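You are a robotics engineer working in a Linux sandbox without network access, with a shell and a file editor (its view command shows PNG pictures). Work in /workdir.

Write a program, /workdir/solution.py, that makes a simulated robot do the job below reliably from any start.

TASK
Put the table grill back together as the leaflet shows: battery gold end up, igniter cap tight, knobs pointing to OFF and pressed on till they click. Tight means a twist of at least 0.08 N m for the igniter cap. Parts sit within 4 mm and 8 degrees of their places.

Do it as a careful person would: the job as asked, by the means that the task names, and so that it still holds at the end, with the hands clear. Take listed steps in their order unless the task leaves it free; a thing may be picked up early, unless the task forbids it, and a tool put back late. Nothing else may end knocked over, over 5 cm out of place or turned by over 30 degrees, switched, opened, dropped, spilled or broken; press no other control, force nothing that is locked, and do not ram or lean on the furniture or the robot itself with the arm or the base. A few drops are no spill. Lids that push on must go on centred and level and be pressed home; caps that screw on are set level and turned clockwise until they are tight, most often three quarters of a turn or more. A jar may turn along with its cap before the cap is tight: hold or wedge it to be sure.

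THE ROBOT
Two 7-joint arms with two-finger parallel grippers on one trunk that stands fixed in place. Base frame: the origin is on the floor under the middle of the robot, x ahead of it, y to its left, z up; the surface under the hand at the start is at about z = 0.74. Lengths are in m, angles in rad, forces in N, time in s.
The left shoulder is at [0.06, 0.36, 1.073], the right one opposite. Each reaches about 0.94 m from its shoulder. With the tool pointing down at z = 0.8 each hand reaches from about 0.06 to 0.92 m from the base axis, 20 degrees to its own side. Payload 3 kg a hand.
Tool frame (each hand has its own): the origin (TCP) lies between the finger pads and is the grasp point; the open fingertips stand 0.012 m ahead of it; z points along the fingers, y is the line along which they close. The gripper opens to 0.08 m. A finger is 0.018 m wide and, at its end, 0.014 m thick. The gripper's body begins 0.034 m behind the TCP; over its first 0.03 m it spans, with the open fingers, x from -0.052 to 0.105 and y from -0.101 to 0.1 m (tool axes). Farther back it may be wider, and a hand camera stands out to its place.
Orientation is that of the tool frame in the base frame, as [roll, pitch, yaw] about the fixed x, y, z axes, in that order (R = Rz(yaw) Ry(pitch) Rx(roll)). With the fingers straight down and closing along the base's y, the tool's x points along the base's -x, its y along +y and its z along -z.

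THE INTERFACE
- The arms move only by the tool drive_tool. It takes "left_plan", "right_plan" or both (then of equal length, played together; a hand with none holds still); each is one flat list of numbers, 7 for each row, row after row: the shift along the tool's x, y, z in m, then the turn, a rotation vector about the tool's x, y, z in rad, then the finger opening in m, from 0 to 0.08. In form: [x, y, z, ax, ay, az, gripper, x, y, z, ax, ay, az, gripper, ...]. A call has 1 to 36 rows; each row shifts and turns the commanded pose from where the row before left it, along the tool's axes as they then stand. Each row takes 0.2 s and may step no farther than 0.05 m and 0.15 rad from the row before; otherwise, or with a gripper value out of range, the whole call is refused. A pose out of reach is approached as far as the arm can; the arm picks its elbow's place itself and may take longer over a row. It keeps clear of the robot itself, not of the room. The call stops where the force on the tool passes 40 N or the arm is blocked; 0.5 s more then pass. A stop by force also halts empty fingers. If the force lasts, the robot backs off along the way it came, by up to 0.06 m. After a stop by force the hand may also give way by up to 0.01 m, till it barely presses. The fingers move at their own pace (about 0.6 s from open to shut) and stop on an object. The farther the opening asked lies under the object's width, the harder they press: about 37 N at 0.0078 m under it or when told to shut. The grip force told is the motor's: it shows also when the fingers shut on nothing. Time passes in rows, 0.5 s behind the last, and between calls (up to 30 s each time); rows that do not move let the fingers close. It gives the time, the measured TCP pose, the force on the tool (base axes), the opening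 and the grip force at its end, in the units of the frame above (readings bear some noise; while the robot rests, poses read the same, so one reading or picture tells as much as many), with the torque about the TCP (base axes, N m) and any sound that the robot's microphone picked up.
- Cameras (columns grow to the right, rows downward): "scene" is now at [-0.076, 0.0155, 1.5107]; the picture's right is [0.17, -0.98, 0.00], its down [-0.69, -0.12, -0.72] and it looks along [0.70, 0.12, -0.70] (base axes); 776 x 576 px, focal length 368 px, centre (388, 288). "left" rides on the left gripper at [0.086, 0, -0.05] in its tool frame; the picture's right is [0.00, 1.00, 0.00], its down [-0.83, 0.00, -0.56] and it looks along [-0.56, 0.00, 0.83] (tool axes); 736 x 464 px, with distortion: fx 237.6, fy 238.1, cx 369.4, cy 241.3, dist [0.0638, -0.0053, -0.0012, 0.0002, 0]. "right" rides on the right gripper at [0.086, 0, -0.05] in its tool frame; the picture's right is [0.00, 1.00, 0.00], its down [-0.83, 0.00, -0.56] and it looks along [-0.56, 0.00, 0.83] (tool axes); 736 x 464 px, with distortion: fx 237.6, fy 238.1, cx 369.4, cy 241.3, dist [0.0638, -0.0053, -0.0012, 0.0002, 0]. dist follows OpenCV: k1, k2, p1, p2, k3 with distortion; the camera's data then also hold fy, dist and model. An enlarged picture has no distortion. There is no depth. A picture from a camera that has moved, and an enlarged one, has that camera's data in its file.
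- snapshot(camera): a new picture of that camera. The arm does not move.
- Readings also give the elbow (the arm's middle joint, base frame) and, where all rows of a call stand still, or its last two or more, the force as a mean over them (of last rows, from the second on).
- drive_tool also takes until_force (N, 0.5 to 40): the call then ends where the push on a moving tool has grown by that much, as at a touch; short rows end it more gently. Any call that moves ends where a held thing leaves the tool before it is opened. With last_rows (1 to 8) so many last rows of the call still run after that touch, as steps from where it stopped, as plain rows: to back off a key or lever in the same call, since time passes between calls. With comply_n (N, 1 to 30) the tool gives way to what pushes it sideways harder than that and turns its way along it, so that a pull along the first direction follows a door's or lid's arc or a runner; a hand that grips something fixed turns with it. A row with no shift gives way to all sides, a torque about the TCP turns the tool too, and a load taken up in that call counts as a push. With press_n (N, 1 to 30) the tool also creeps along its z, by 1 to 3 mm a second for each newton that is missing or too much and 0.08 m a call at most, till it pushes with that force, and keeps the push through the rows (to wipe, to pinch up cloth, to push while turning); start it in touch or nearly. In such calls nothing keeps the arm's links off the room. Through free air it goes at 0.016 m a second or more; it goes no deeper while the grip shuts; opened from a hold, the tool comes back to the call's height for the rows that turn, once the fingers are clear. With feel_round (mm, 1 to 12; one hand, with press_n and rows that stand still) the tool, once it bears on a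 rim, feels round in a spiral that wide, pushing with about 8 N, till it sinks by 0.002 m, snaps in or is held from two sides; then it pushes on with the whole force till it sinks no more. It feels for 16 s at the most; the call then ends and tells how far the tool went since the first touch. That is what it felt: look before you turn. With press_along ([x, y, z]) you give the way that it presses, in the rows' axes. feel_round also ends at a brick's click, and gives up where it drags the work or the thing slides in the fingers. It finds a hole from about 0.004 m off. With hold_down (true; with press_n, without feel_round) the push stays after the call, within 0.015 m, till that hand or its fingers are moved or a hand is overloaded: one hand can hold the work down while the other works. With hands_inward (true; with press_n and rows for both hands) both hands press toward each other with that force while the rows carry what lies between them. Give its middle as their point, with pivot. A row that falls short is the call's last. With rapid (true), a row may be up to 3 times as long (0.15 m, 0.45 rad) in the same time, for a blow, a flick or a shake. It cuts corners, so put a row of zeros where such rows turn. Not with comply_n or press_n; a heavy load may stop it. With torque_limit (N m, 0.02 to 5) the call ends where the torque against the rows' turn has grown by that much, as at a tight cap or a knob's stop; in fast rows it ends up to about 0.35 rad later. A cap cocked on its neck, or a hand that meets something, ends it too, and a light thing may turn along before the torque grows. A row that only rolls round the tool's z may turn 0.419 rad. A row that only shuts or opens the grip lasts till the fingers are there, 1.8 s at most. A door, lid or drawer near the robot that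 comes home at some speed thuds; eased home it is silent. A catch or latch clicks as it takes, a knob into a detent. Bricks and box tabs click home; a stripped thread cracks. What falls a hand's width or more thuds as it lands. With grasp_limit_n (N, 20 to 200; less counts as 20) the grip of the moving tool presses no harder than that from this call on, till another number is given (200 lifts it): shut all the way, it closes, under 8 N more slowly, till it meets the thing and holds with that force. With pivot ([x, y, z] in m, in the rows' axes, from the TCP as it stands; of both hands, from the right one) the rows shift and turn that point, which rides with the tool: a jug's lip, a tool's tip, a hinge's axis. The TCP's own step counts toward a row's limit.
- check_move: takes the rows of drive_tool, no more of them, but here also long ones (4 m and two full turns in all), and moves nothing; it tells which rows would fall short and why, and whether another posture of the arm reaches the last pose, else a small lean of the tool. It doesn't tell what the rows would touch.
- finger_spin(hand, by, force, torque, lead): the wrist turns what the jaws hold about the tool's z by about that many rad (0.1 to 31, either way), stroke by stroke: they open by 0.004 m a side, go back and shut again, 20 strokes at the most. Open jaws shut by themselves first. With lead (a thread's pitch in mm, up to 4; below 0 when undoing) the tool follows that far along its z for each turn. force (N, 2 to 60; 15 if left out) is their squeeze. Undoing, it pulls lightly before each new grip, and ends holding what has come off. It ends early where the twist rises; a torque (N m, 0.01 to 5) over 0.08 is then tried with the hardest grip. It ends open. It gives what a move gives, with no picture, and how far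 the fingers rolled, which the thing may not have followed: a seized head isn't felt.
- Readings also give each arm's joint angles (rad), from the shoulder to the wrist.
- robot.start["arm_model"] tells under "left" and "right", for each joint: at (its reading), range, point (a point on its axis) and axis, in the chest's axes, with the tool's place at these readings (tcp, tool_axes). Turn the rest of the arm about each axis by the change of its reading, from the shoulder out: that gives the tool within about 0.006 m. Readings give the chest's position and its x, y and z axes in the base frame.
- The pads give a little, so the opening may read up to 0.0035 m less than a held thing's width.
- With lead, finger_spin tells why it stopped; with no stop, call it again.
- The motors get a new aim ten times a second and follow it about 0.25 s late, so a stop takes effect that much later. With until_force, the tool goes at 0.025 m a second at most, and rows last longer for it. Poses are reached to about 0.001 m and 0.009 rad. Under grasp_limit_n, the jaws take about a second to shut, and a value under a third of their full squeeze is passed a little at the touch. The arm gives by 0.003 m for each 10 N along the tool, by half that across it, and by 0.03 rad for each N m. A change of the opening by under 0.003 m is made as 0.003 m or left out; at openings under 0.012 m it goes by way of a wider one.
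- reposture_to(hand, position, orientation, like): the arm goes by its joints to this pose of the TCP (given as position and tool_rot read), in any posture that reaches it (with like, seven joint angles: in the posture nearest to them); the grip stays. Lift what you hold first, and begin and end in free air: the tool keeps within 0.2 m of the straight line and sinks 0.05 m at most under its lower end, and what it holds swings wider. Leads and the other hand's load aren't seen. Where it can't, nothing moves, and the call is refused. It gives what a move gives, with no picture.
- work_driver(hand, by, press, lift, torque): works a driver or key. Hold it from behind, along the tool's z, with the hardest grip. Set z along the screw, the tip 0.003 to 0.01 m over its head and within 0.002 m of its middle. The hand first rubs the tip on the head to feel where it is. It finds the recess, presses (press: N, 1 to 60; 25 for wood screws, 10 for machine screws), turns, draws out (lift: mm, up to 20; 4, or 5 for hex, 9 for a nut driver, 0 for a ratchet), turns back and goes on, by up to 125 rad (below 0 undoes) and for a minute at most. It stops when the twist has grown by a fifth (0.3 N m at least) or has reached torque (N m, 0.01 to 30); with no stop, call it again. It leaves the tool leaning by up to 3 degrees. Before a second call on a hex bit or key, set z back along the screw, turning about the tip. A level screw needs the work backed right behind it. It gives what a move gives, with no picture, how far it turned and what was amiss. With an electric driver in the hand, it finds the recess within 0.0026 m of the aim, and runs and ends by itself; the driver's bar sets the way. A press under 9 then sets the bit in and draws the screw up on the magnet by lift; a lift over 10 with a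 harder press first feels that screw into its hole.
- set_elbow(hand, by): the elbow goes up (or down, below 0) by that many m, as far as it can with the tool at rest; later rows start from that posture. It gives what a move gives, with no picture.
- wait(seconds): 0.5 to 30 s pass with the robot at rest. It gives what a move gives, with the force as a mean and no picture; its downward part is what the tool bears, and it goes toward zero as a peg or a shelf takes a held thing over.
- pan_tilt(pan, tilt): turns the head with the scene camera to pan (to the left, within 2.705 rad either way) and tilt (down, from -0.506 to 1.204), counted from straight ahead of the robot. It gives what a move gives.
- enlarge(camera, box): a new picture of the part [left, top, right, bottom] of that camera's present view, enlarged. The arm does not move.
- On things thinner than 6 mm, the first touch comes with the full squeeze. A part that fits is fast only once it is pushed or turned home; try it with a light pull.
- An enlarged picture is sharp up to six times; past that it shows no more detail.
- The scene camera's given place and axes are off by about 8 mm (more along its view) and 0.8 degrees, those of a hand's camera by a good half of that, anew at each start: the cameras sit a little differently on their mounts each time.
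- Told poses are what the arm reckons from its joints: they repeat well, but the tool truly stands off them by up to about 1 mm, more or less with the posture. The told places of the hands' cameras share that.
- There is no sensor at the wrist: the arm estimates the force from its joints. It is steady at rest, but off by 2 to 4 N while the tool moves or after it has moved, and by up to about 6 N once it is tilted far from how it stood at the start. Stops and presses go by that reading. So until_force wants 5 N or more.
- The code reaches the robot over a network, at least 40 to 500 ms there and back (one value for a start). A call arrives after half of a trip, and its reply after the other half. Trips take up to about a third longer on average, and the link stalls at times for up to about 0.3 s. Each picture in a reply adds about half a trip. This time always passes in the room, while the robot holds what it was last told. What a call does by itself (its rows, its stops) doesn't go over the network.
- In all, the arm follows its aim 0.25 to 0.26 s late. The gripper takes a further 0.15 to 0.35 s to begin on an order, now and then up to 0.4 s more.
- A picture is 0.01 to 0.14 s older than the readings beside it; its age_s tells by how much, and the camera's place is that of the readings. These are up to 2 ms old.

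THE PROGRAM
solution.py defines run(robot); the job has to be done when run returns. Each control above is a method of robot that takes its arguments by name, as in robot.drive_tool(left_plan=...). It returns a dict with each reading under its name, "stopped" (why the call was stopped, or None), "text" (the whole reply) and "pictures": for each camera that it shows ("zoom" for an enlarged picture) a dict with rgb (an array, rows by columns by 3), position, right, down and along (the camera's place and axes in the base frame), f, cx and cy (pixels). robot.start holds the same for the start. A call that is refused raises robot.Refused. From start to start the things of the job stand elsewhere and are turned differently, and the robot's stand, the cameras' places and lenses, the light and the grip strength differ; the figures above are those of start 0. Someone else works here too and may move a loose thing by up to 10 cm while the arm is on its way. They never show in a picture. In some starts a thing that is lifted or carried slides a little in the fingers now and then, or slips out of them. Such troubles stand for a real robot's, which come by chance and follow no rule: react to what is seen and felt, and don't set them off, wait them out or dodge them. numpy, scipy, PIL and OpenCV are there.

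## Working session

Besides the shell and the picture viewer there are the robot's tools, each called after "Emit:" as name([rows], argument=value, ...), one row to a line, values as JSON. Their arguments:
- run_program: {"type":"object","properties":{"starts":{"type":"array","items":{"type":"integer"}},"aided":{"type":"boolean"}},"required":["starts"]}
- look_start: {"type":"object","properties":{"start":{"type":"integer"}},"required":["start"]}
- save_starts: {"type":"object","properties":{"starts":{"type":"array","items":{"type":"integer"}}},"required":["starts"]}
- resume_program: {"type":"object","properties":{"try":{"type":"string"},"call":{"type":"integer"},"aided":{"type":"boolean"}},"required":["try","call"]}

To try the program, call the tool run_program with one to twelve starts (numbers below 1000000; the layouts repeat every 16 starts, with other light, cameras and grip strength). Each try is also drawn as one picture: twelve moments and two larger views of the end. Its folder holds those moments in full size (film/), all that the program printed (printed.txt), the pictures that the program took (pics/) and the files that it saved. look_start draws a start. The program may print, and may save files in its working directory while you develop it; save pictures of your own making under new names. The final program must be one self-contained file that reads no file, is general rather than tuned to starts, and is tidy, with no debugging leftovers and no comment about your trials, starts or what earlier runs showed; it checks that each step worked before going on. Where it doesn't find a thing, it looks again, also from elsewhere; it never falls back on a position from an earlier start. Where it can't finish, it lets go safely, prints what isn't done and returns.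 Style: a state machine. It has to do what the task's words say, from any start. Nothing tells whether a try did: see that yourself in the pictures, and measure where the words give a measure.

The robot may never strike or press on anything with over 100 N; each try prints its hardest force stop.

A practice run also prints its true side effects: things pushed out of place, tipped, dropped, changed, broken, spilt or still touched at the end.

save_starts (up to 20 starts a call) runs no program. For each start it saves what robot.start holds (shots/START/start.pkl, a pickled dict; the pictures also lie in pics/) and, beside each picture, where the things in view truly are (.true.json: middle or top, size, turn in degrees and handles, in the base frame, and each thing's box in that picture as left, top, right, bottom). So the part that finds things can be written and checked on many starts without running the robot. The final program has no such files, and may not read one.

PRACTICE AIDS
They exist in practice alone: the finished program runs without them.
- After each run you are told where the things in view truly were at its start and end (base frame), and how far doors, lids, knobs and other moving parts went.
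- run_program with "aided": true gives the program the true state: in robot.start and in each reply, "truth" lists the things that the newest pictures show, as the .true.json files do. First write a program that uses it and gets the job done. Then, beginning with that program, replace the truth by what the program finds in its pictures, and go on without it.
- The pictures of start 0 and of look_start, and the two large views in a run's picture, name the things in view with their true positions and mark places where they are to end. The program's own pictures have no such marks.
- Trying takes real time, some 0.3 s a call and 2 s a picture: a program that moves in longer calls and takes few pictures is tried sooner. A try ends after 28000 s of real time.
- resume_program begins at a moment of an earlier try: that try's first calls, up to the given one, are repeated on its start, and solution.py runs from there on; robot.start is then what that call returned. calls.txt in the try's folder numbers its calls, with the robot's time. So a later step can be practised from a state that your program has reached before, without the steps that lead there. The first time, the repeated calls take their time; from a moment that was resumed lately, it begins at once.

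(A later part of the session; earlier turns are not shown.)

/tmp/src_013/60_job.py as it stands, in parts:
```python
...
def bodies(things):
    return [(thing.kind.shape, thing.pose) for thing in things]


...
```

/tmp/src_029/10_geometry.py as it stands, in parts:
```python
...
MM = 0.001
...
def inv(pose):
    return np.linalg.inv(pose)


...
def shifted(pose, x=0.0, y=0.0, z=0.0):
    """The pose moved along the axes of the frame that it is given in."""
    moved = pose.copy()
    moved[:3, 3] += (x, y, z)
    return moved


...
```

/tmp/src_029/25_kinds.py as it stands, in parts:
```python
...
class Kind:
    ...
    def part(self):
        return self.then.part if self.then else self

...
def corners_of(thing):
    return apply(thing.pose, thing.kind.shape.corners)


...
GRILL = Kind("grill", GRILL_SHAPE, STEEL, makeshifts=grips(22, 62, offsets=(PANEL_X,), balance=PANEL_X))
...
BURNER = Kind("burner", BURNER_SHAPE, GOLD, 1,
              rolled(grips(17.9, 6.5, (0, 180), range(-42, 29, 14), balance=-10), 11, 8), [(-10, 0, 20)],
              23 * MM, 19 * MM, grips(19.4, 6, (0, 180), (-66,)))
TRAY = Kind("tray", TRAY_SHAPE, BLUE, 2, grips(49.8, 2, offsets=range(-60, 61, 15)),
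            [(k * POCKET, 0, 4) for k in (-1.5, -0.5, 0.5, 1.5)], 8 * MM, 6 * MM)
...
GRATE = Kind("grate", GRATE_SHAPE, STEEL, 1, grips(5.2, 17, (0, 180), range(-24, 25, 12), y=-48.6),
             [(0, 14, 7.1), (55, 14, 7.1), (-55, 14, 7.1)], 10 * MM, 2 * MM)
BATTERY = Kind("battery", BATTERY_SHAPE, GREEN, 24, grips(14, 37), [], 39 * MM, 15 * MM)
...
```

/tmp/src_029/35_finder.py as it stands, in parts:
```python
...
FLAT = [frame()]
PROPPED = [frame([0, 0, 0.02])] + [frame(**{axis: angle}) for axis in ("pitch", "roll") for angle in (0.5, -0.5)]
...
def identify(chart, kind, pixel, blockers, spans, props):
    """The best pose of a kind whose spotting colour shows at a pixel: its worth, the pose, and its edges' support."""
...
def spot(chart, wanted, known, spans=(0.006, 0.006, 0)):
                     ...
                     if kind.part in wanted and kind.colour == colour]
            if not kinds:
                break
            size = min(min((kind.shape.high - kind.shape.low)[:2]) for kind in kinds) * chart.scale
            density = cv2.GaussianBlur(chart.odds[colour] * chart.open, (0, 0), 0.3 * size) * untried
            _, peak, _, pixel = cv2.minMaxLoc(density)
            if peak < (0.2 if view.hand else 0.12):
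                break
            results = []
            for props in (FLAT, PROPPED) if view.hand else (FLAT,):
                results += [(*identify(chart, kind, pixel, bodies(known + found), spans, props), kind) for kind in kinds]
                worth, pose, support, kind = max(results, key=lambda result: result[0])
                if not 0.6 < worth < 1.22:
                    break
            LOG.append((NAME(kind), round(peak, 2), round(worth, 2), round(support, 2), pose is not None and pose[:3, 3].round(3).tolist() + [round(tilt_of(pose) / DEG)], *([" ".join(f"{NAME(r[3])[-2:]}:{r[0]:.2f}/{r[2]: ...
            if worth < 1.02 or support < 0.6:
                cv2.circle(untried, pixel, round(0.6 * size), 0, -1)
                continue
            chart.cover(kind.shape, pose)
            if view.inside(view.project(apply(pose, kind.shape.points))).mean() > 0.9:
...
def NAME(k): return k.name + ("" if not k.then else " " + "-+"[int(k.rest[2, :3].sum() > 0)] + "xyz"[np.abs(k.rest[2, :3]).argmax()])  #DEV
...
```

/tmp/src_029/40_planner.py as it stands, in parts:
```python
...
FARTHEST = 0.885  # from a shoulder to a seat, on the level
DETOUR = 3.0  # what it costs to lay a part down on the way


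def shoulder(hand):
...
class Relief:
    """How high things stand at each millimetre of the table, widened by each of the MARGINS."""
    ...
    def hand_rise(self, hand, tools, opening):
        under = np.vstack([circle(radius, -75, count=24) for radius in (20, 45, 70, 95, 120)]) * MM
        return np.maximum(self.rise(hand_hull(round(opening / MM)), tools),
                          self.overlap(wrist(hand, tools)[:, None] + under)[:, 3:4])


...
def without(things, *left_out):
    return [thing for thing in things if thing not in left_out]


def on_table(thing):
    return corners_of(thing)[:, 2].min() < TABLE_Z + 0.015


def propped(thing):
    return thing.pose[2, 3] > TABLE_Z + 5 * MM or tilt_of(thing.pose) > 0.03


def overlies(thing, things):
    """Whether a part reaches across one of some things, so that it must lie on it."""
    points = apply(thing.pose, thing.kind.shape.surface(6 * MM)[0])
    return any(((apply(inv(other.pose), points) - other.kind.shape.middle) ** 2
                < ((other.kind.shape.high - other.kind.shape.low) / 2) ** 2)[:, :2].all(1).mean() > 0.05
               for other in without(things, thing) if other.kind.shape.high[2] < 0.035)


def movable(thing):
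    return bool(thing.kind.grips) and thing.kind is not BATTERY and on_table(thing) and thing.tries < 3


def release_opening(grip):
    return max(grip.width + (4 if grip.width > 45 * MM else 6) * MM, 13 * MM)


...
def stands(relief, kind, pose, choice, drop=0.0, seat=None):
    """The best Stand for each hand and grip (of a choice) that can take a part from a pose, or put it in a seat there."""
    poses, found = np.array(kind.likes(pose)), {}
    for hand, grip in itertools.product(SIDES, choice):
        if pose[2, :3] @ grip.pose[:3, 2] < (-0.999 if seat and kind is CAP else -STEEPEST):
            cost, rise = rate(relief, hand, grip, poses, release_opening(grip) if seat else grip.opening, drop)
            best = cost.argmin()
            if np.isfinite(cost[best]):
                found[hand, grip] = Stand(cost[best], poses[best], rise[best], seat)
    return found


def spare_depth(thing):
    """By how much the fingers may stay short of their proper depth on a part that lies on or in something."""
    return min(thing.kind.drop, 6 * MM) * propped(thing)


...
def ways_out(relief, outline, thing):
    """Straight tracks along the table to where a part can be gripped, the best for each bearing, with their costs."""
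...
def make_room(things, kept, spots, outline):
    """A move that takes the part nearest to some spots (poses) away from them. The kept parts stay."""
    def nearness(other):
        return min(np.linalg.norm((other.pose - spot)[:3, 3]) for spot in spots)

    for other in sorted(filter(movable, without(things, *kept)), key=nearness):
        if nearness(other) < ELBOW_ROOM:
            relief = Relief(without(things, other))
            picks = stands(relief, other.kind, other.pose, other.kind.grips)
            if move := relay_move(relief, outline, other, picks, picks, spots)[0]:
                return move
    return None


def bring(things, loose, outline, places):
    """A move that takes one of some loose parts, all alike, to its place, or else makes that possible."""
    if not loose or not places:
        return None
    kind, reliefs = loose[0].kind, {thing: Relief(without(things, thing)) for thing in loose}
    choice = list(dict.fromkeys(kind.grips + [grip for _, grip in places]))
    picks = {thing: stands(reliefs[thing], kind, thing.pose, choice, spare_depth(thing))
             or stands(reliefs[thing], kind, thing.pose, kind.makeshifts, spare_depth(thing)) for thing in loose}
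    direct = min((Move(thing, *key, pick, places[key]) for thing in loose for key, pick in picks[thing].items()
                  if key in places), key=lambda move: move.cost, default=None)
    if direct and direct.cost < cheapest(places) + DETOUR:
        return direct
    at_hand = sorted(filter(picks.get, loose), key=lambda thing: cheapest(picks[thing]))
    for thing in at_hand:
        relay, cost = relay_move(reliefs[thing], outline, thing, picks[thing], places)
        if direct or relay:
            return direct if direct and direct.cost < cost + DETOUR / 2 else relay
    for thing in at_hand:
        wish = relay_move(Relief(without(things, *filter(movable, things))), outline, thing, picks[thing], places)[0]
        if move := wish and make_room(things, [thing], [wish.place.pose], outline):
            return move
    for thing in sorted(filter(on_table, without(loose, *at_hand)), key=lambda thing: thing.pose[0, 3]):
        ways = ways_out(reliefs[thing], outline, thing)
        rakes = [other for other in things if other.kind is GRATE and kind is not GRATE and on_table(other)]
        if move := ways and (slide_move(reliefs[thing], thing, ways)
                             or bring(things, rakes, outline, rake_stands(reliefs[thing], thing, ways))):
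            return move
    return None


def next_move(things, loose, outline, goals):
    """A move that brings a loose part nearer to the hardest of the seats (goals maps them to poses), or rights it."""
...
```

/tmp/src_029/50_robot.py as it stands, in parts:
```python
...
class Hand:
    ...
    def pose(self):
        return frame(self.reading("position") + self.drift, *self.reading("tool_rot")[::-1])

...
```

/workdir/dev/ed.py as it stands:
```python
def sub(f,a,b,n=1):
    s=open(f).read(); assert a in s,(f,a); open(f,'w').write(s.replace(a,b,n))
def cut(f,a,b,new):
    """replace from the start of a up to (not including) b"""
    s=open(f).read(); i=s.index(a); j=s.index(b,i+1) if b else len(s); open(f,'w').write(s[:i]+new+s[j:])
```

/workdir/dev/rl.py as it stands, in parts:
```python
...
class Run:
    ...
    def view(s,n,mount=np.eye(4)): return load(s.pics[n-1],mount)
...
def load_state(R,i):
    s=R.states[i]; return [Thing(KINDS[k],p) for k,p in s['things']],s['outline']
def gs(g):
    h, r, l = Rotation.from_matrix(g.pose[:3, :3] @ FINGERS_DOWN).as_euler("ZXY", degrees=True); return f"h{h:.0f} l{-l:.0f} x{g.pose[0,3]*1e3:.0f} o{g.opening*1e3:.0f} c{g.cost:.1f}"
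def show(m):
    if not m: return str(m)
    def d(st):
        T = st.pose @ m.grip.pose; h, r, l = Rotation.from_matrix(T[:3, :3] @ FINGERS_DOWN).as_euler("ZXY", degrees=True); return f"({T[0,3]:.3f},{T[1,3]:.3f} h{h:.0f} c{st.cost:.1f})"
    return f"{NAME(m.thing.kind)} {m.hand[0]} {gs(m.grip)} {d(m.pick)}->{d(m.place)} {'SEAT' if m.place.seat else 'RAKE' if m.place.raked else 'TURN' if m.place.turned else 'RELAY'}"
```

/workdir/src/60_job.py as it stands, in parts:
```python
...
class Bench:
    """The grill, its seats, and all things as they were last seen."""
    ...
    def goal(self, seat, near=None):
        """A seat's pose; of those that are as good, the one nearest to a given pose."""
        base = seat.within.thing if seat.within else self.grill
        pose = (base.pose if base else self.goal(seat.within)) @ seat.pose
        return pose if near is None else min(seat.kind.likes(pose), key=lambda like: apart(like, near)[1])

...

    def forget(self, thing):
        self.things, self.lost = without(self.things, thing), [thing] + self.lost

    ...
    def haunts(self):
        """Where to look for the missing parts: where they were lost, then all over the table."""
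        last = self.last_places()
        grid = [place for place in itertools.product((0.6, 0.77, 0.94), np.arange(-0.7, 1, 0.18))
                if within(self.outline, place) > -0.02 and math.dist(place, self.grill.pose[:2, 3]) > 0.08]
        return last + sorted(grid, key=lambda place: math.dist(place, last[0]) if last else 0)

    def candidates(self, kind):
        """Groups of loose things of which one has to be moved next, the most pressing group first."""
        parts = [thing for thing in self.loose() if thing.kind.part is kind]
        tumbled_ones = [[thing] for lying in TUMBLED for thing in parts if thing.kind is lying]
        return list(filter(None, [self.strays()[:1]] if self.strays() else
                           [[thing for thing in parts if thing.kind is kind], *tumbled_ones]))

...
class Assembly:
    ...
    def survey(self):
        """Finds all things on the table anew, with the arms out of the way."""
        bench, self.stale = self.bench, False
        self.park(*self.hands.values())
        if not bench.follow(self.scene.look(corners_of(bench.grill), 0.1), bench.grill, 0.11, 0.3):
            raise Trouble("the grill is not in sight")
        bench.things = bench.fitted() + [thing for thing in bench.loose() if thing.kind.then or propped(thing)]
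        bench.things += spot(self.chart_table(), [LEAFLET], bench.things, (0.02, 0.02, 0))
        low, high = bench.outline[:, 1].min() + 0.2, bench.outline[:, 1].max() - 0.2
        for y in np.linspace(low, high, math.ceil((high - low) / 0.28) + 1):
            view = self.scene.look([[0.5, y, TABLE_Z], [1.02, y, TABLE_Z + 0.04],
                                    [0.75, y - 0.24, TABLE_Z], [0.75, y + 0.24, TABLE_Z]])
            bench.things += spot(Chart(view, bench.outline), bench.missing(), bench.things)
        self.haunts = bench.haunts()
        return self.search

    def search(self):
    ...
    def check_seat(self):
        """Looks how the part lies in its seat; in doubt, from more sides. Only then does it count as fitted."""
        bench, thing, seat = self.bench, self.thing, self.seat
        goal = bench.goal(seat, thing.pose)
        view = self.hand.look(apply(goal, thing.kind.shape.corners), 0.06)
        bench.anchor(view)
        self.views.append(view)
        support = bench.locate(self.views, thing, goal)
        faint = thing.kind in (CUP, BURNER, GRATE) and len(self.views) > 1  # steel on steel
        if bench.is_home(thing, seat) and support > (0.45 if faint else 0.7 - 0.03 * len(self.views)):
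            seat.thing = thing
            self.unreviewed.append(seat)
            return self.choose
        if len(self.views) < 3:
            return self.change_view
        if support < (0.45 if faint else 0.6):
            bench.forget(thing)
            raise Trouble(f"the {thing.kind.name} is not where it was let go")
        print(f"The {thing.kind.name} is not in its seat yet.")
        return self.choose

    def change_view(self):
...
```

```bash
cd /workdir && cat > /tmp/t.py <<'E'
exec(open('/workdir/dev/rl.py').read())
R=Run('029_start5130')
th,o=load_state(R,6)
b=[t for t in th if t.kind.then][0]
rel=Relief(without(th,b))
print(len(stands(rel,b.kind,b.pose,b.kind.grips,spare_depth(b))), len(stands(rel,b.kind,b.pose,b.kind.makeshifts,spare_depth(b))))
for d in (0.004,0.006,0.008,0.012):
    print(d,len(stands(rel,b.kind,b.pose,b.kind.makeshifts,d)))
w=ways_out(rel,o,b); print(len(w))
print(corners_of(b).min(0),corners_of(b).max(0))
g=th[[i for i,t in enumerate(th) if t.kind is GRATE][1]]
print((inv(g.pose)@b.pose).round(3))
for gr in b.kind.makeshifts:
    if abs(gr.pose[0,2])<0.01: print(gs(gr), (rel.hand_rise('left',(b.pose@gr.pose)[None],gr.opening)*1000).round(1))
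E
python3 /tmp/t.py; sed -n 1,104p src/20_shapes.py
```

```text
0 0
0.004 0
0.006 0
0.008 0
0.012 0
0
[0.584 0.38  0.744] [0.742 0.417 0.767]
[[ 0.978  0.21  -0.005  0.04 ]
 [-0.209  0.967 -0.145  0.007]
 [-0.025  0.142  0.989  0.004]
 [ 0.     0.     0.     1.   ]]
h-0 l-0 x-40 o30 c0.8 [[21.9 21.9 21.9 21.9 21.9]]
h-0 l-0 x-40 o25 c1.2 [[21.9 21.9 21.9 21.9 21.9]]
h-0 l-0 x-10 o30 c0.0 [[22.7 22.7 22.7 22.7 55.6]]
h-0 l-0 x-10 o25 c0.4 [[22.7 22.7 22.7 22.7 55.6]]
h180 l-0 x-40 o30 c0.8 [[21.9 21.9 21.9 21.9 21.9]]
h180 l-0 x-40 o25 c1.2 [[21.9 21.9 21.9 21.9 21.9]]
h180 l-0 x-10 o30 c0.0 [[22.7 22.7 22.7 22.7 55.6]]
h180 l-0 x-10 o25 c0.4 [[22.7 22.7 22.7 22.7 55.6]]


# ---------------------------------------------------------------- the grill, its parts and the hand

PANEL_X, STEM_Y, BAY_X, BAY_Y, POCKET, BAR_PITCH = -85.8, 76.0, 38.0, 56.6, 38.47, 13.86  # mm
HOLDER_FLOOR = 4 * MM
# Where holes are, and which way they face
BURNER_HOLES = [(x, 8.9 * y, 18.7, 0, y, 0.87) for x in np.linspace(-40.2, 55.2, 16) for y in (0.5, -0.5)]
BRIQUETTE_HOLES = [(x, y, 23.6, 0, 0, 1) for x in (4, -4) for y in (6, -6)]


def chamfered(x0, x1, y0, y1, z0, z1, dx=0.0, dy=0.0, traced="all"):
    """A wall whose top is cut back by dx at the side x1 and by dy at the side y1."""
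    cut_x, cut_y = x1 - math.copysign(dx, x1 - x0), y1 - math.copysign(dy, y1 - y0)
    return Solid([oblong(abs(x - x0), abs(y - y0), z, (x0 + x) / 2, (y0 + y) / 2)
                  for x, y, z in ((x1, y1, z0), (x1, y1, z1 - 3), (cut_x, cut_y, z1))], STEEL, traced)


def grill_shape():
    """The origin lies on the table under the middle; x points to the back, where OFF is."""
    solids = [box(-121.5, -46, -115.2, 115.2, 10, 59.6, traced="top"),
              box(-46, 122, -115.9, 115.9, 10, 28, traced="none"),
              box(-11, 87, -21.3, 21.3, 28, 31.9, traced="top"),
              post([(11, 59.8), (11, 71.8)], BLACK, x=PANEL_X),
              post([(9.1, 71.8), (9.1, 72)], BLACK, "top", x=PANEL_X)]
    for side in (1, -1):
        y = side * STEM_Y
        solids += [chamfered(-46, 122, side * 115.9, side * 111.9, 28, 97, dy=1.7, traced="top"),
                   post([(8, 59.6), (8, 61)], BLACK, "top", PANEL_X, y),
                   post([(3.1, 61), (3.1, 69.6), (2.05, 71.6)], GOLD, "outline", PANEL_X, y, 16),
                   Solid([[[-68.5, y, z], [-63, y - 2.6, z], [-63, y + 2.6, z]] for z in (59.6, 59.9)], RED, "top")]
    for outer, wall, edge, notch in ((-46, -42, -31.9, 10.75), (122, 118, 107.9, 5.85)):
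        solids += [chamfered(outer, wall, -115.9, 115.9, 28, 97, dx=1.7, traced="top"),
                   box(wall, edge, -17.9, 17.9, 82.1, 87.5), box(wall, edge, -1.4, 1.4, 87.5, 96, traced="none")]
        for side in (1, -1):
            solids += [box(wall, edge, side * 93.9, side * 111.9, 82.1, 87.5)]
            solids += [chamfered(wall, edge, side * y0, side * y1, 28, top, dy=2) for y0, y1, top in (
                (26.7, 30.6, 62.5), (86.6, 82.6, 62.5), (30.6, BAY_Y - notch, 54.6), (82.6, BAY_Y + notch, 54.6))]
    return Shape(solids, 2.0)


def tray_shape():
    solids = [box(-78.5, 78.5, -25, 25, 0, 4, BLUE, "outline")]
    solids += [box(-78.5, 78.5, side * 21.7, side * 25, 4, 11.7, BLUE) for side in (1, -1)]
    return Shape(solids + [box(k * POCKET - 1.55, k * POCKET + 1.55, -21.7, 21.7, 4, 11.7, BLUE) for k in range(-2, 3)])


def briquette_shape():
    body = Solid([oblong(30, 37.5, 0), oblong(33, 40.8, 3.3), oblong(33, 40.8, 17.2), oblong(18.3, 24.5, 23.5)], BEIGE)
    return Shape([body] + [post([(1.8, 23.5), (1.8, 23.7)], BLACK, "top", x, y, 12)
                           for x, y, *_ in BRIQUETTE_HOLES], 1.0)


def grate_shape():
    """The handle is on the side -y."""
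    solids = [box(-35, 35, -51.2, -45.8, 19.4, 33.4)]
    for end in (1, -1):
        solids += [box(end * 71.6, end * 78.4, -53.8, 53.8, 0, 5.8),
                   box(end * 30, end * 35, -51.2, -45.8, 6, 19.4, traced="none")]
    return Shape(solids + [rod([(1.8, -72), (1.8, 72)], (k - 3.5) * BAR_PITCH, 5.1, 12, 0.3) for k in range(8)])


GRILL_SHAPE, TRAY_SHAPE, BRIQUETTE_SHAPE, GRATE_SHAPE = grill_shape(), tray_shape(), briquette_shape(), grate_shape()
TABLE_SHAPE = Shape([box(-350, 350, -600, 600, -30, 0, TABLE)], 6.0)
LEAFLET_SHAPE = Shape([Solid([oblong(1, 420, 3), oblong(1, 420, 257, 159)], STEEL, "outline")], 4.0)
CUP_SHAPE = Shape([Solid([oblong(89.7, 35.8, z, corner=4.4) for z in (0, 21.6)], traced="top"),
                   Solid([oblong(86.8, 33.3, z, corner=3.1) for z in (21.6, 21.8)], traced="top")])
BURNER_SHAPE = Shape([box(-78.3, -56.9, -9.6, 9.6, 0, 20.4, GOLD), box(64.2, 78.4, -4.7, 4.7, 0, 14.4),
                      rod([(8.9, -56.9), (8.9, 61.6), (7.8, 64.2)], 0, 11, 24, 0.6)])
BATTERY_SHAPE = Shape([post([(5.3, 0), (6.8, 1.5), (6.8, 34.2)], GREEN, "outline"),
                       post([(6.9, 34.5), (6.9, 49.2)], GOLD), post([(2.6, 49.2), (2.6, 50.7)], count=16)], 1.0)
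HOLDER_SHAPE = Shape([box(-22.4, 22.4, -22.4, 22.4, 0, 19.7, WOOD)])
CAP_SHAPE = Shape([post([(15.45, 0), (15.45, 25.8), (14, 28.9)], BLACK), post([(9, 29.1), (8.55, 32)], RED)], 1.0)
KNOB_SHAPE = Shape([post([(17, 0), (17, 11.6)], BLACK), box(1.9, 15.3, -2.15, 2.15, 27.2, 27.4, traced="top"),
                    Solid([oblong(31.4, 11, 11.6, corner=1), oblong(31.4, 11, 26.2, corner=1),
                           oblong(29.4, 9, 27.2, corner=0.3)], BLACK, "outline")], 1.0)


@functools.cache
def hand_shape(opening):
    """The palm and the fingers at an opening (mm), in the tool's axes. Only the black pads are traced."""
    solids = [Solid([oblong(37, 200, -34), oblong(43, 203, -40), oblong(64, 204, -100)], traced="none")]
    for side in (1, -1):
        for colour, rings in ((BLACK, [(17.4, 0, 9.4, 9.9), (17.4, 0, 9.4, -5.3)]),
                              (STEEL, [(16.4, 9.9, 14, 9.9), (16.4, 9.9, 15.5, -5)]),
                              (STEEL, [(17.4, 8.2, 15.5, -5), (21, 17, 26, -23)]),
                              (STEEL, [(21, 17, 26, -23), (21, 17, 26, -34)])):
            solids.append(Solid([oblong(width, outer - inner, z, 0, side * (opening + inner + outer) / 2)
                                 for width, inner, outer, z in rings], colour, "all" if colour == BLACK else "none"))
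    return Shape(solids, 1.0)


@functools.cache
def hand_hull(opening):
    """Points, with normals, on the room that the hand needs at an opening (mm)."""
    camera = [(95, -43), (113, -69), (87, -88), (68, -60)]
    finger = [(17.6, 0, 14.2, 13.4), (21, 4, 25.4, -23), (21, 4, 26, -34)]
    parts = [Solid([oblong(width, outer - inner, z, 0, side * (opening + inner + outer) / 2)
                    for width, inner, outer, z in finger]).surface(3 * MM) for side in (1, -1)]
    parts += [solid.surface(6 * MM) for solid in (
        Solid([oblong(38, 203, -32.3), oblong(46, 206, -40), oblong(68, 208, -100)]), box(-55, -26, -21, 21, -82, -43),
        box(25, 80, -12, 12, -90, -64), Solid([[[x, y, z] for x, z in camera] for y in (-16, 16)]))]
    parts.append(post([(50, -100), (95, -118), (95, -165)], count=16).surface(15 * MM))
    return tuple(map(np.vstack, zip(*parts)))
```

```bash
cd /workdir && for d in runs/*; do if [ -f $d/log.txt ] && ! grep -q CHAOS $d/log.txt; then grep -B1 -E "TROUBLE the .* has not (arrived|come along)|TROUBLE .*slipped" $d/log.txt | grep -v '^--' | paste - - | sed "s|^|$(basename $d) |" | sed -E 's/ +/ /g; s/\| \w+ joints allow.*\]//' | cut -c1-210; fi; done | tail -50
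```

```text
013_start12 err [-0.1 -0.1 -0.3] [ 0. -2. -0.]	 TROUBLE the briquette has not come along
013_start3 err [ 0.4 -0.8 -0.8] [-0. -3. -1.]	 TROUBLE the grease cup has not come along
013_start9 err [ 0.2 -0.1 0.4] [0. 0. 0.]	 TROUBLE the briquette has not come along
014_start18 err [ 0.7 0.2 -1.1] [-0. -2. 0.]	 TROUBLE the burner has not come along
014_start18 err [-43.6 442.5 6.5] [ 4. -1. 353.]	 TROUBLE the burner has not arrived
014_start19 err [-132. -330.5 5.9] [ 2. 4. -200.]	 TROUBLE the briquette has not arrived
014_start19 err [-0.5 0.7 -2.3] [-0. -0. -2.]	 TROUBLE the briquette has not come along
014_start21 err [-0.2 -0.1 -0.4] [-2. -1. -1.]	 TROUBLE the briquette has not come along
014_start21 err [-0.3 -0.1 -7.8] [-3. 3. -0.]	 TROUBLE the grate has not come along
014_start24 fit97 pic54 briquette s=0.57 mm [ 5.2 -0.4 -3.3] deg [-0.1 -3.6 0.3]	 TROUBLE the briquette has slipped in the fingers
014_start29 err [-0.3 0.3 -0.6] [-0. 7. 1.]	 TROUBLE the grease cup has not come along
014_start29 err [-51.5 132.9 -7.1] [ -6. -5. 2652.]	 TROUBLE the grate has not arrived
014_start29 err [-0.7 -0.4 0.6] [0. 0. 0.]	 TROUBLE the battery has not come along
017_start32 err [ 0.6 -0.4 -5.4] [-1. -2. 0.]	 TROUBLE the battery has not come along
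017_start32 err [-0.3 -1.3 -3.4] [-2. -1. -0.]	 TROUBLE the battery has not come along
017_start37 err [ 0.1 0.4 -0.6] [-1. -2. -0.]	 TROUBLE the briquette has not come along
017_start38 err [ 73.7 145.3 42.4] [ 1. -4. -421.]	 TROUBLE the battery has not arrived
018_start44 fit24 pic21 grease cup s=0.54 mm [ 0.2 0.2 -0.1] deg [-0.2 -0.5 0.3]	 TROUBLE the grease cup has slipped in the fingers
018_start44 fit34 pic31 grease cup s=0.00 mm [0. 0. 0.] deg [-0. 0. -0.]	 TROUBLE the grease cup has slipped in the fingers
018_start44 fit40 pic41 grease cup s=0.00 mm [0. 0. 0.] deg [-0. 0. -0.]	 TROUBLE the grease cup has slipped in the fingers
018_start46 err [-97.4 219.9 6.3] [ 0. -1. -26.]	 TROUBLE the burner has not arrived
018_start47 err [ 0.9 0.5 -6.4] [-3. 7. -0.]	 TROUBLE the tray has not come along
018_start50 fit19 pic19 grease cup s=0.00 mm [0. 0. 0.] deg [0. 0. 0.]	 TROUBLE the grease cup has slipped in the fingers
018_start50 fit36 pic42 grease cup s=0.00 mm [ 0. 0. -0.] deg [ 0. 0. -0.]	 TROUBLE the grease cup has slipped in the fingers
018_start50 fit65 pic63 grease cup s=0.00 mm [0. 0. 0.] deg [ 0. -0. 0.]	 TROUBLE the grease cup has slipped in the fingers
018_start50 fit85 pic80 burner s=0.18 mm [9.3 0.1 8.1] deg [-0.1 10.6 -0. ]	 TROUBLE the burner has slipped in the fingers
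018_start50 err [ 27.7 -191.8 67.7] [-3. -2. 78.]	 TROUBLE the burner has not arrived
018_start51 err [-0.8 0.1 -0.1] [-0. -2. 2.]	 TROUBLE the briquette has not come along
018_start51 err [41. 33.5 32. ] [ -0. -10. -962.]	 TROUBLE the briquette has not arrived
020_start50 err [-56. 140.6 -5.8] [ -3. 2. -329.]	 TROUBLE the grate has not arrived
027_start53 err [-0.2 0. 0. ] [-2. 0. -0.]	 TROUBLE the burner has not come along
027_start55 err [-86.2 145.2 -7.8] [ -3. -2. 2915.]	 TROUBLE the grate has not arrived
027_start57 err [ -51. -109.9 6.3] [ -5. 2. -1908.]	 TROUBLE the briquette has not arrived
027_start57 err [ 0. -0.1 -0.1] [ 1. 3. -0.]	 TROUBLE the briquette has not come along
027_start57 err [-104.5 139.4 -6.3] [ 0. 5. 2923.]	 TROUBLE the grate has not arrived
027_start62 err [ 0. -0.1 -0.3] [2. 0. 0.]	 TROUBLE the burner has not come along
027_start63 err [ 91.3 -189.4 11.1] [ 3. 3. 337.]	 TROUBLE the battery has not arrived
028_start44 err [0.3 0.3 0.2] [-0. 2. 0.]	 TROUBLE the grate has not come along
```

```bash
cd /workdir && cp -r src /tmp/src_029b && cat > /tmp/e.py <<'E'
exec(open('/workdir/dev/ed.py').read())
P='/workdir/src/40_planner.py'; J='/workdir/src/60_job.py'; F='/workdir/src/35_finder.py'
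sub(P,'''DETOUR = 3.0  # what it costs to lay a part down on the way
''','''DETOUR = 3.0  # what it costs to lay a part down on the way
BEDS = {GRATE: 7 * MM, TRAY: 11 * MM}  # how high a part lies that has fallen on one of these
''')
cut(P,'def movable(thing):','def release_opening','''def bears(bed, thing):
    return BEDS.get(bed.kind, 1) < BEDS.get(thing.kind, 1) and bool(thing.kind.grips) and overlies(thing, [bed])


def unladen(things):
    """Those of the things on the table on which no other lies."""
    return [thing for thing in filter(on_table, things) if not any(bears(thing, other) for other in things)]


def movables(things):
    """Those of the things that may be moved to make room."""
    return [thing for thing in unladen(things) if thing.kind.grips and thing.kind is not BATTERY and thing.tries < 3]


''')
sub(P,'sorted(filter(movable, without(things, *kept)), key=nearness)','sorted(without(movables(things), *kept), key=nearness)')
sub(P,'*filter(movable, things)','*movables(things)')
sub(P,'[other for other in things if other.kind is GRATE and kind is not GRATE and on_table(other)]','[other for other in unladen(things) if other.kind is GRATE and kind is not GRATE]')
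sub(P,'''"""The best Stand for each hand and grip (of a choice) that can take a part from a pose, or put it in a seat there."""''','''"""The best Stand for each hand and grip (of a choice) that can take a part from a pose, or seat it there."""''')
sub(J,'''    def forget(self, thing):''','''    def stack(self):
        """Raises the parts that were taken to lie on the table, but must lie on another part."""
        for bed, thing in itertools.permutations(self.loose(), 2):
            if not propped(thing) and bears(bed, thing):
                thing.pose = shifted(thing.pose, z=BEDS[bed.kind])

    def forget(self, thing):''')
sub(J,'''        self.haunts = bench.haunts()
        return self.search
''','''        bench.stack()
        self.haunts = bench.haunts()
        return self.search
''')
sub(J,'''        print(f"The {thing.kind.name} is not in its seat yet.")
''','''        print(f"The {thing.kind.name} is not in its seat yet.")
        self.patience -= 2
''')
sub(F,'''            results = []
            for props in (FLAT, PROPPED) if view.hand else (FLAT,):
                results += [(*identify(chart, kind, pixel, bodies(known + found), spans, props), kind) for kind in kinds]
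''','''            results, blockers = [], bodies(known + found)
            for props in (FLAT, PROPPED) if view.hand else (FLAT,):
                results += [(*identify(chart, kind, pixel, blockers, spans, props), kind) for kind in kinds]
''')
E
python3 /tmp/e.py; cat dev/lib.py; cat > /tmp/t.py <<'E'
exec(open('/workdir/dev/rl.py').read())
R=Run('029_start5130')
for i in (6,8,10,12):
    th,o=load_state(R,i)
    b=Bench(); b.things=th; b.grill=[t for t in th if t.kind is GRILL][0]; b.outline=o
    for s in b.seats:
        for t in th:
            if t.kind is s.kind and np.linalg.norm((t.pose-b.goal(s))[:3,3])<0.005: s.thing=t
    b.stack()
    for loose in b.candidates(BURNER):
        goals={s:b.goal(s) for s in b.seats if not s.thing and s.kind is BURNER is loose[0].kind}
        print(i,NAME(loose[0].kind),loose[0].pose[:3,3].round(3),show(next_move(b.things,loose,o,goals)))
print([(NAME(t.kind),t.pose[:2,3].round(2).tolist()) for t in th])
E
python3 /tmp/t.py
```

```text
import os; os.environ['OMP_NUM_THREADS']='1'
exec(open('/workdir/dev/shapefit.py').read())
for f in sorted(glob.glob('/workdir/src/*.py')): exec(compile(open(f).read(),f,'exec'))
import time
NAMES={'table grill':GRILL,'grease cup':CUP,'burner tube':BURNER,'briquette tray':TRAY,'cooking grate':GRATE,'ceramic briquette':BRIQUETTE}
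def truths(T): return [Thing(NAMES[t['name']],frame(t['centre'][:2]+[.74],(t['yaw']+90)*DEG)) for t in T if t['name'] in NAMES]
6 burner -y [0.663 0.399 0.744] grate l h-0 l10 x23 o17 c0.4 (0.874,0.396 h19 c3.2)->(0.556,0.566 h-30 c0.0) RELAY
8 burner [0.605 0.619 0.747] burner l h-0 l-0 x-14 o30 c0.1 (0.592,0.625 h-29 c0.1)->(0.762,0.247 h1 c1.0) SEAT
10 burner [0.619 0.388 0.747] burner l h-0 l-0 x-28 o30 c0.3 (0.591,0.393 h-13 c0.1)->(0.748,0.246 h1 c1.0) SEAT
12 burner [0.588 0.618 0.747] burner l h-0 l-0 x-14 o30 c0.1 (0.575,0.624 h-30 c0.1)->(0.762,0.247 h1 c1.0) SEAT
[('grill', [0.74, 0.19]), ('grease cup', [0.78, 0.19]), ('burner', [0.78, 0.13]), ('leaflet', [0.97, 0.1]), ('battery', [0.84, -0.23]), ('battery holder', [0.84, -0.23]), ('briquette', [0.6, -0.07]), ('briquette', [0.59, 0.01]), ('briquette', [0.66, -0.01]), ('briquette', [0.66, -0.08]), ('briquette', [0.75, -0.08]), ('briquette', [0.75, 0.01]), ('briquette', [0.82, -0.06]), ('briquette', [0.87, 0.03]), ('knob', [0.63, -0.16]), ('igniter cap', [0.68, -0.26]), ('knob', [0.72, -0.17]), ('grate', [0.84, 0.43]), ('tray', [0.79, 0.55]), ('burner', [0.59, 0.62]), ('tray', [0.67, 0.69]), ('grate', [0.54, 0.62])]
```

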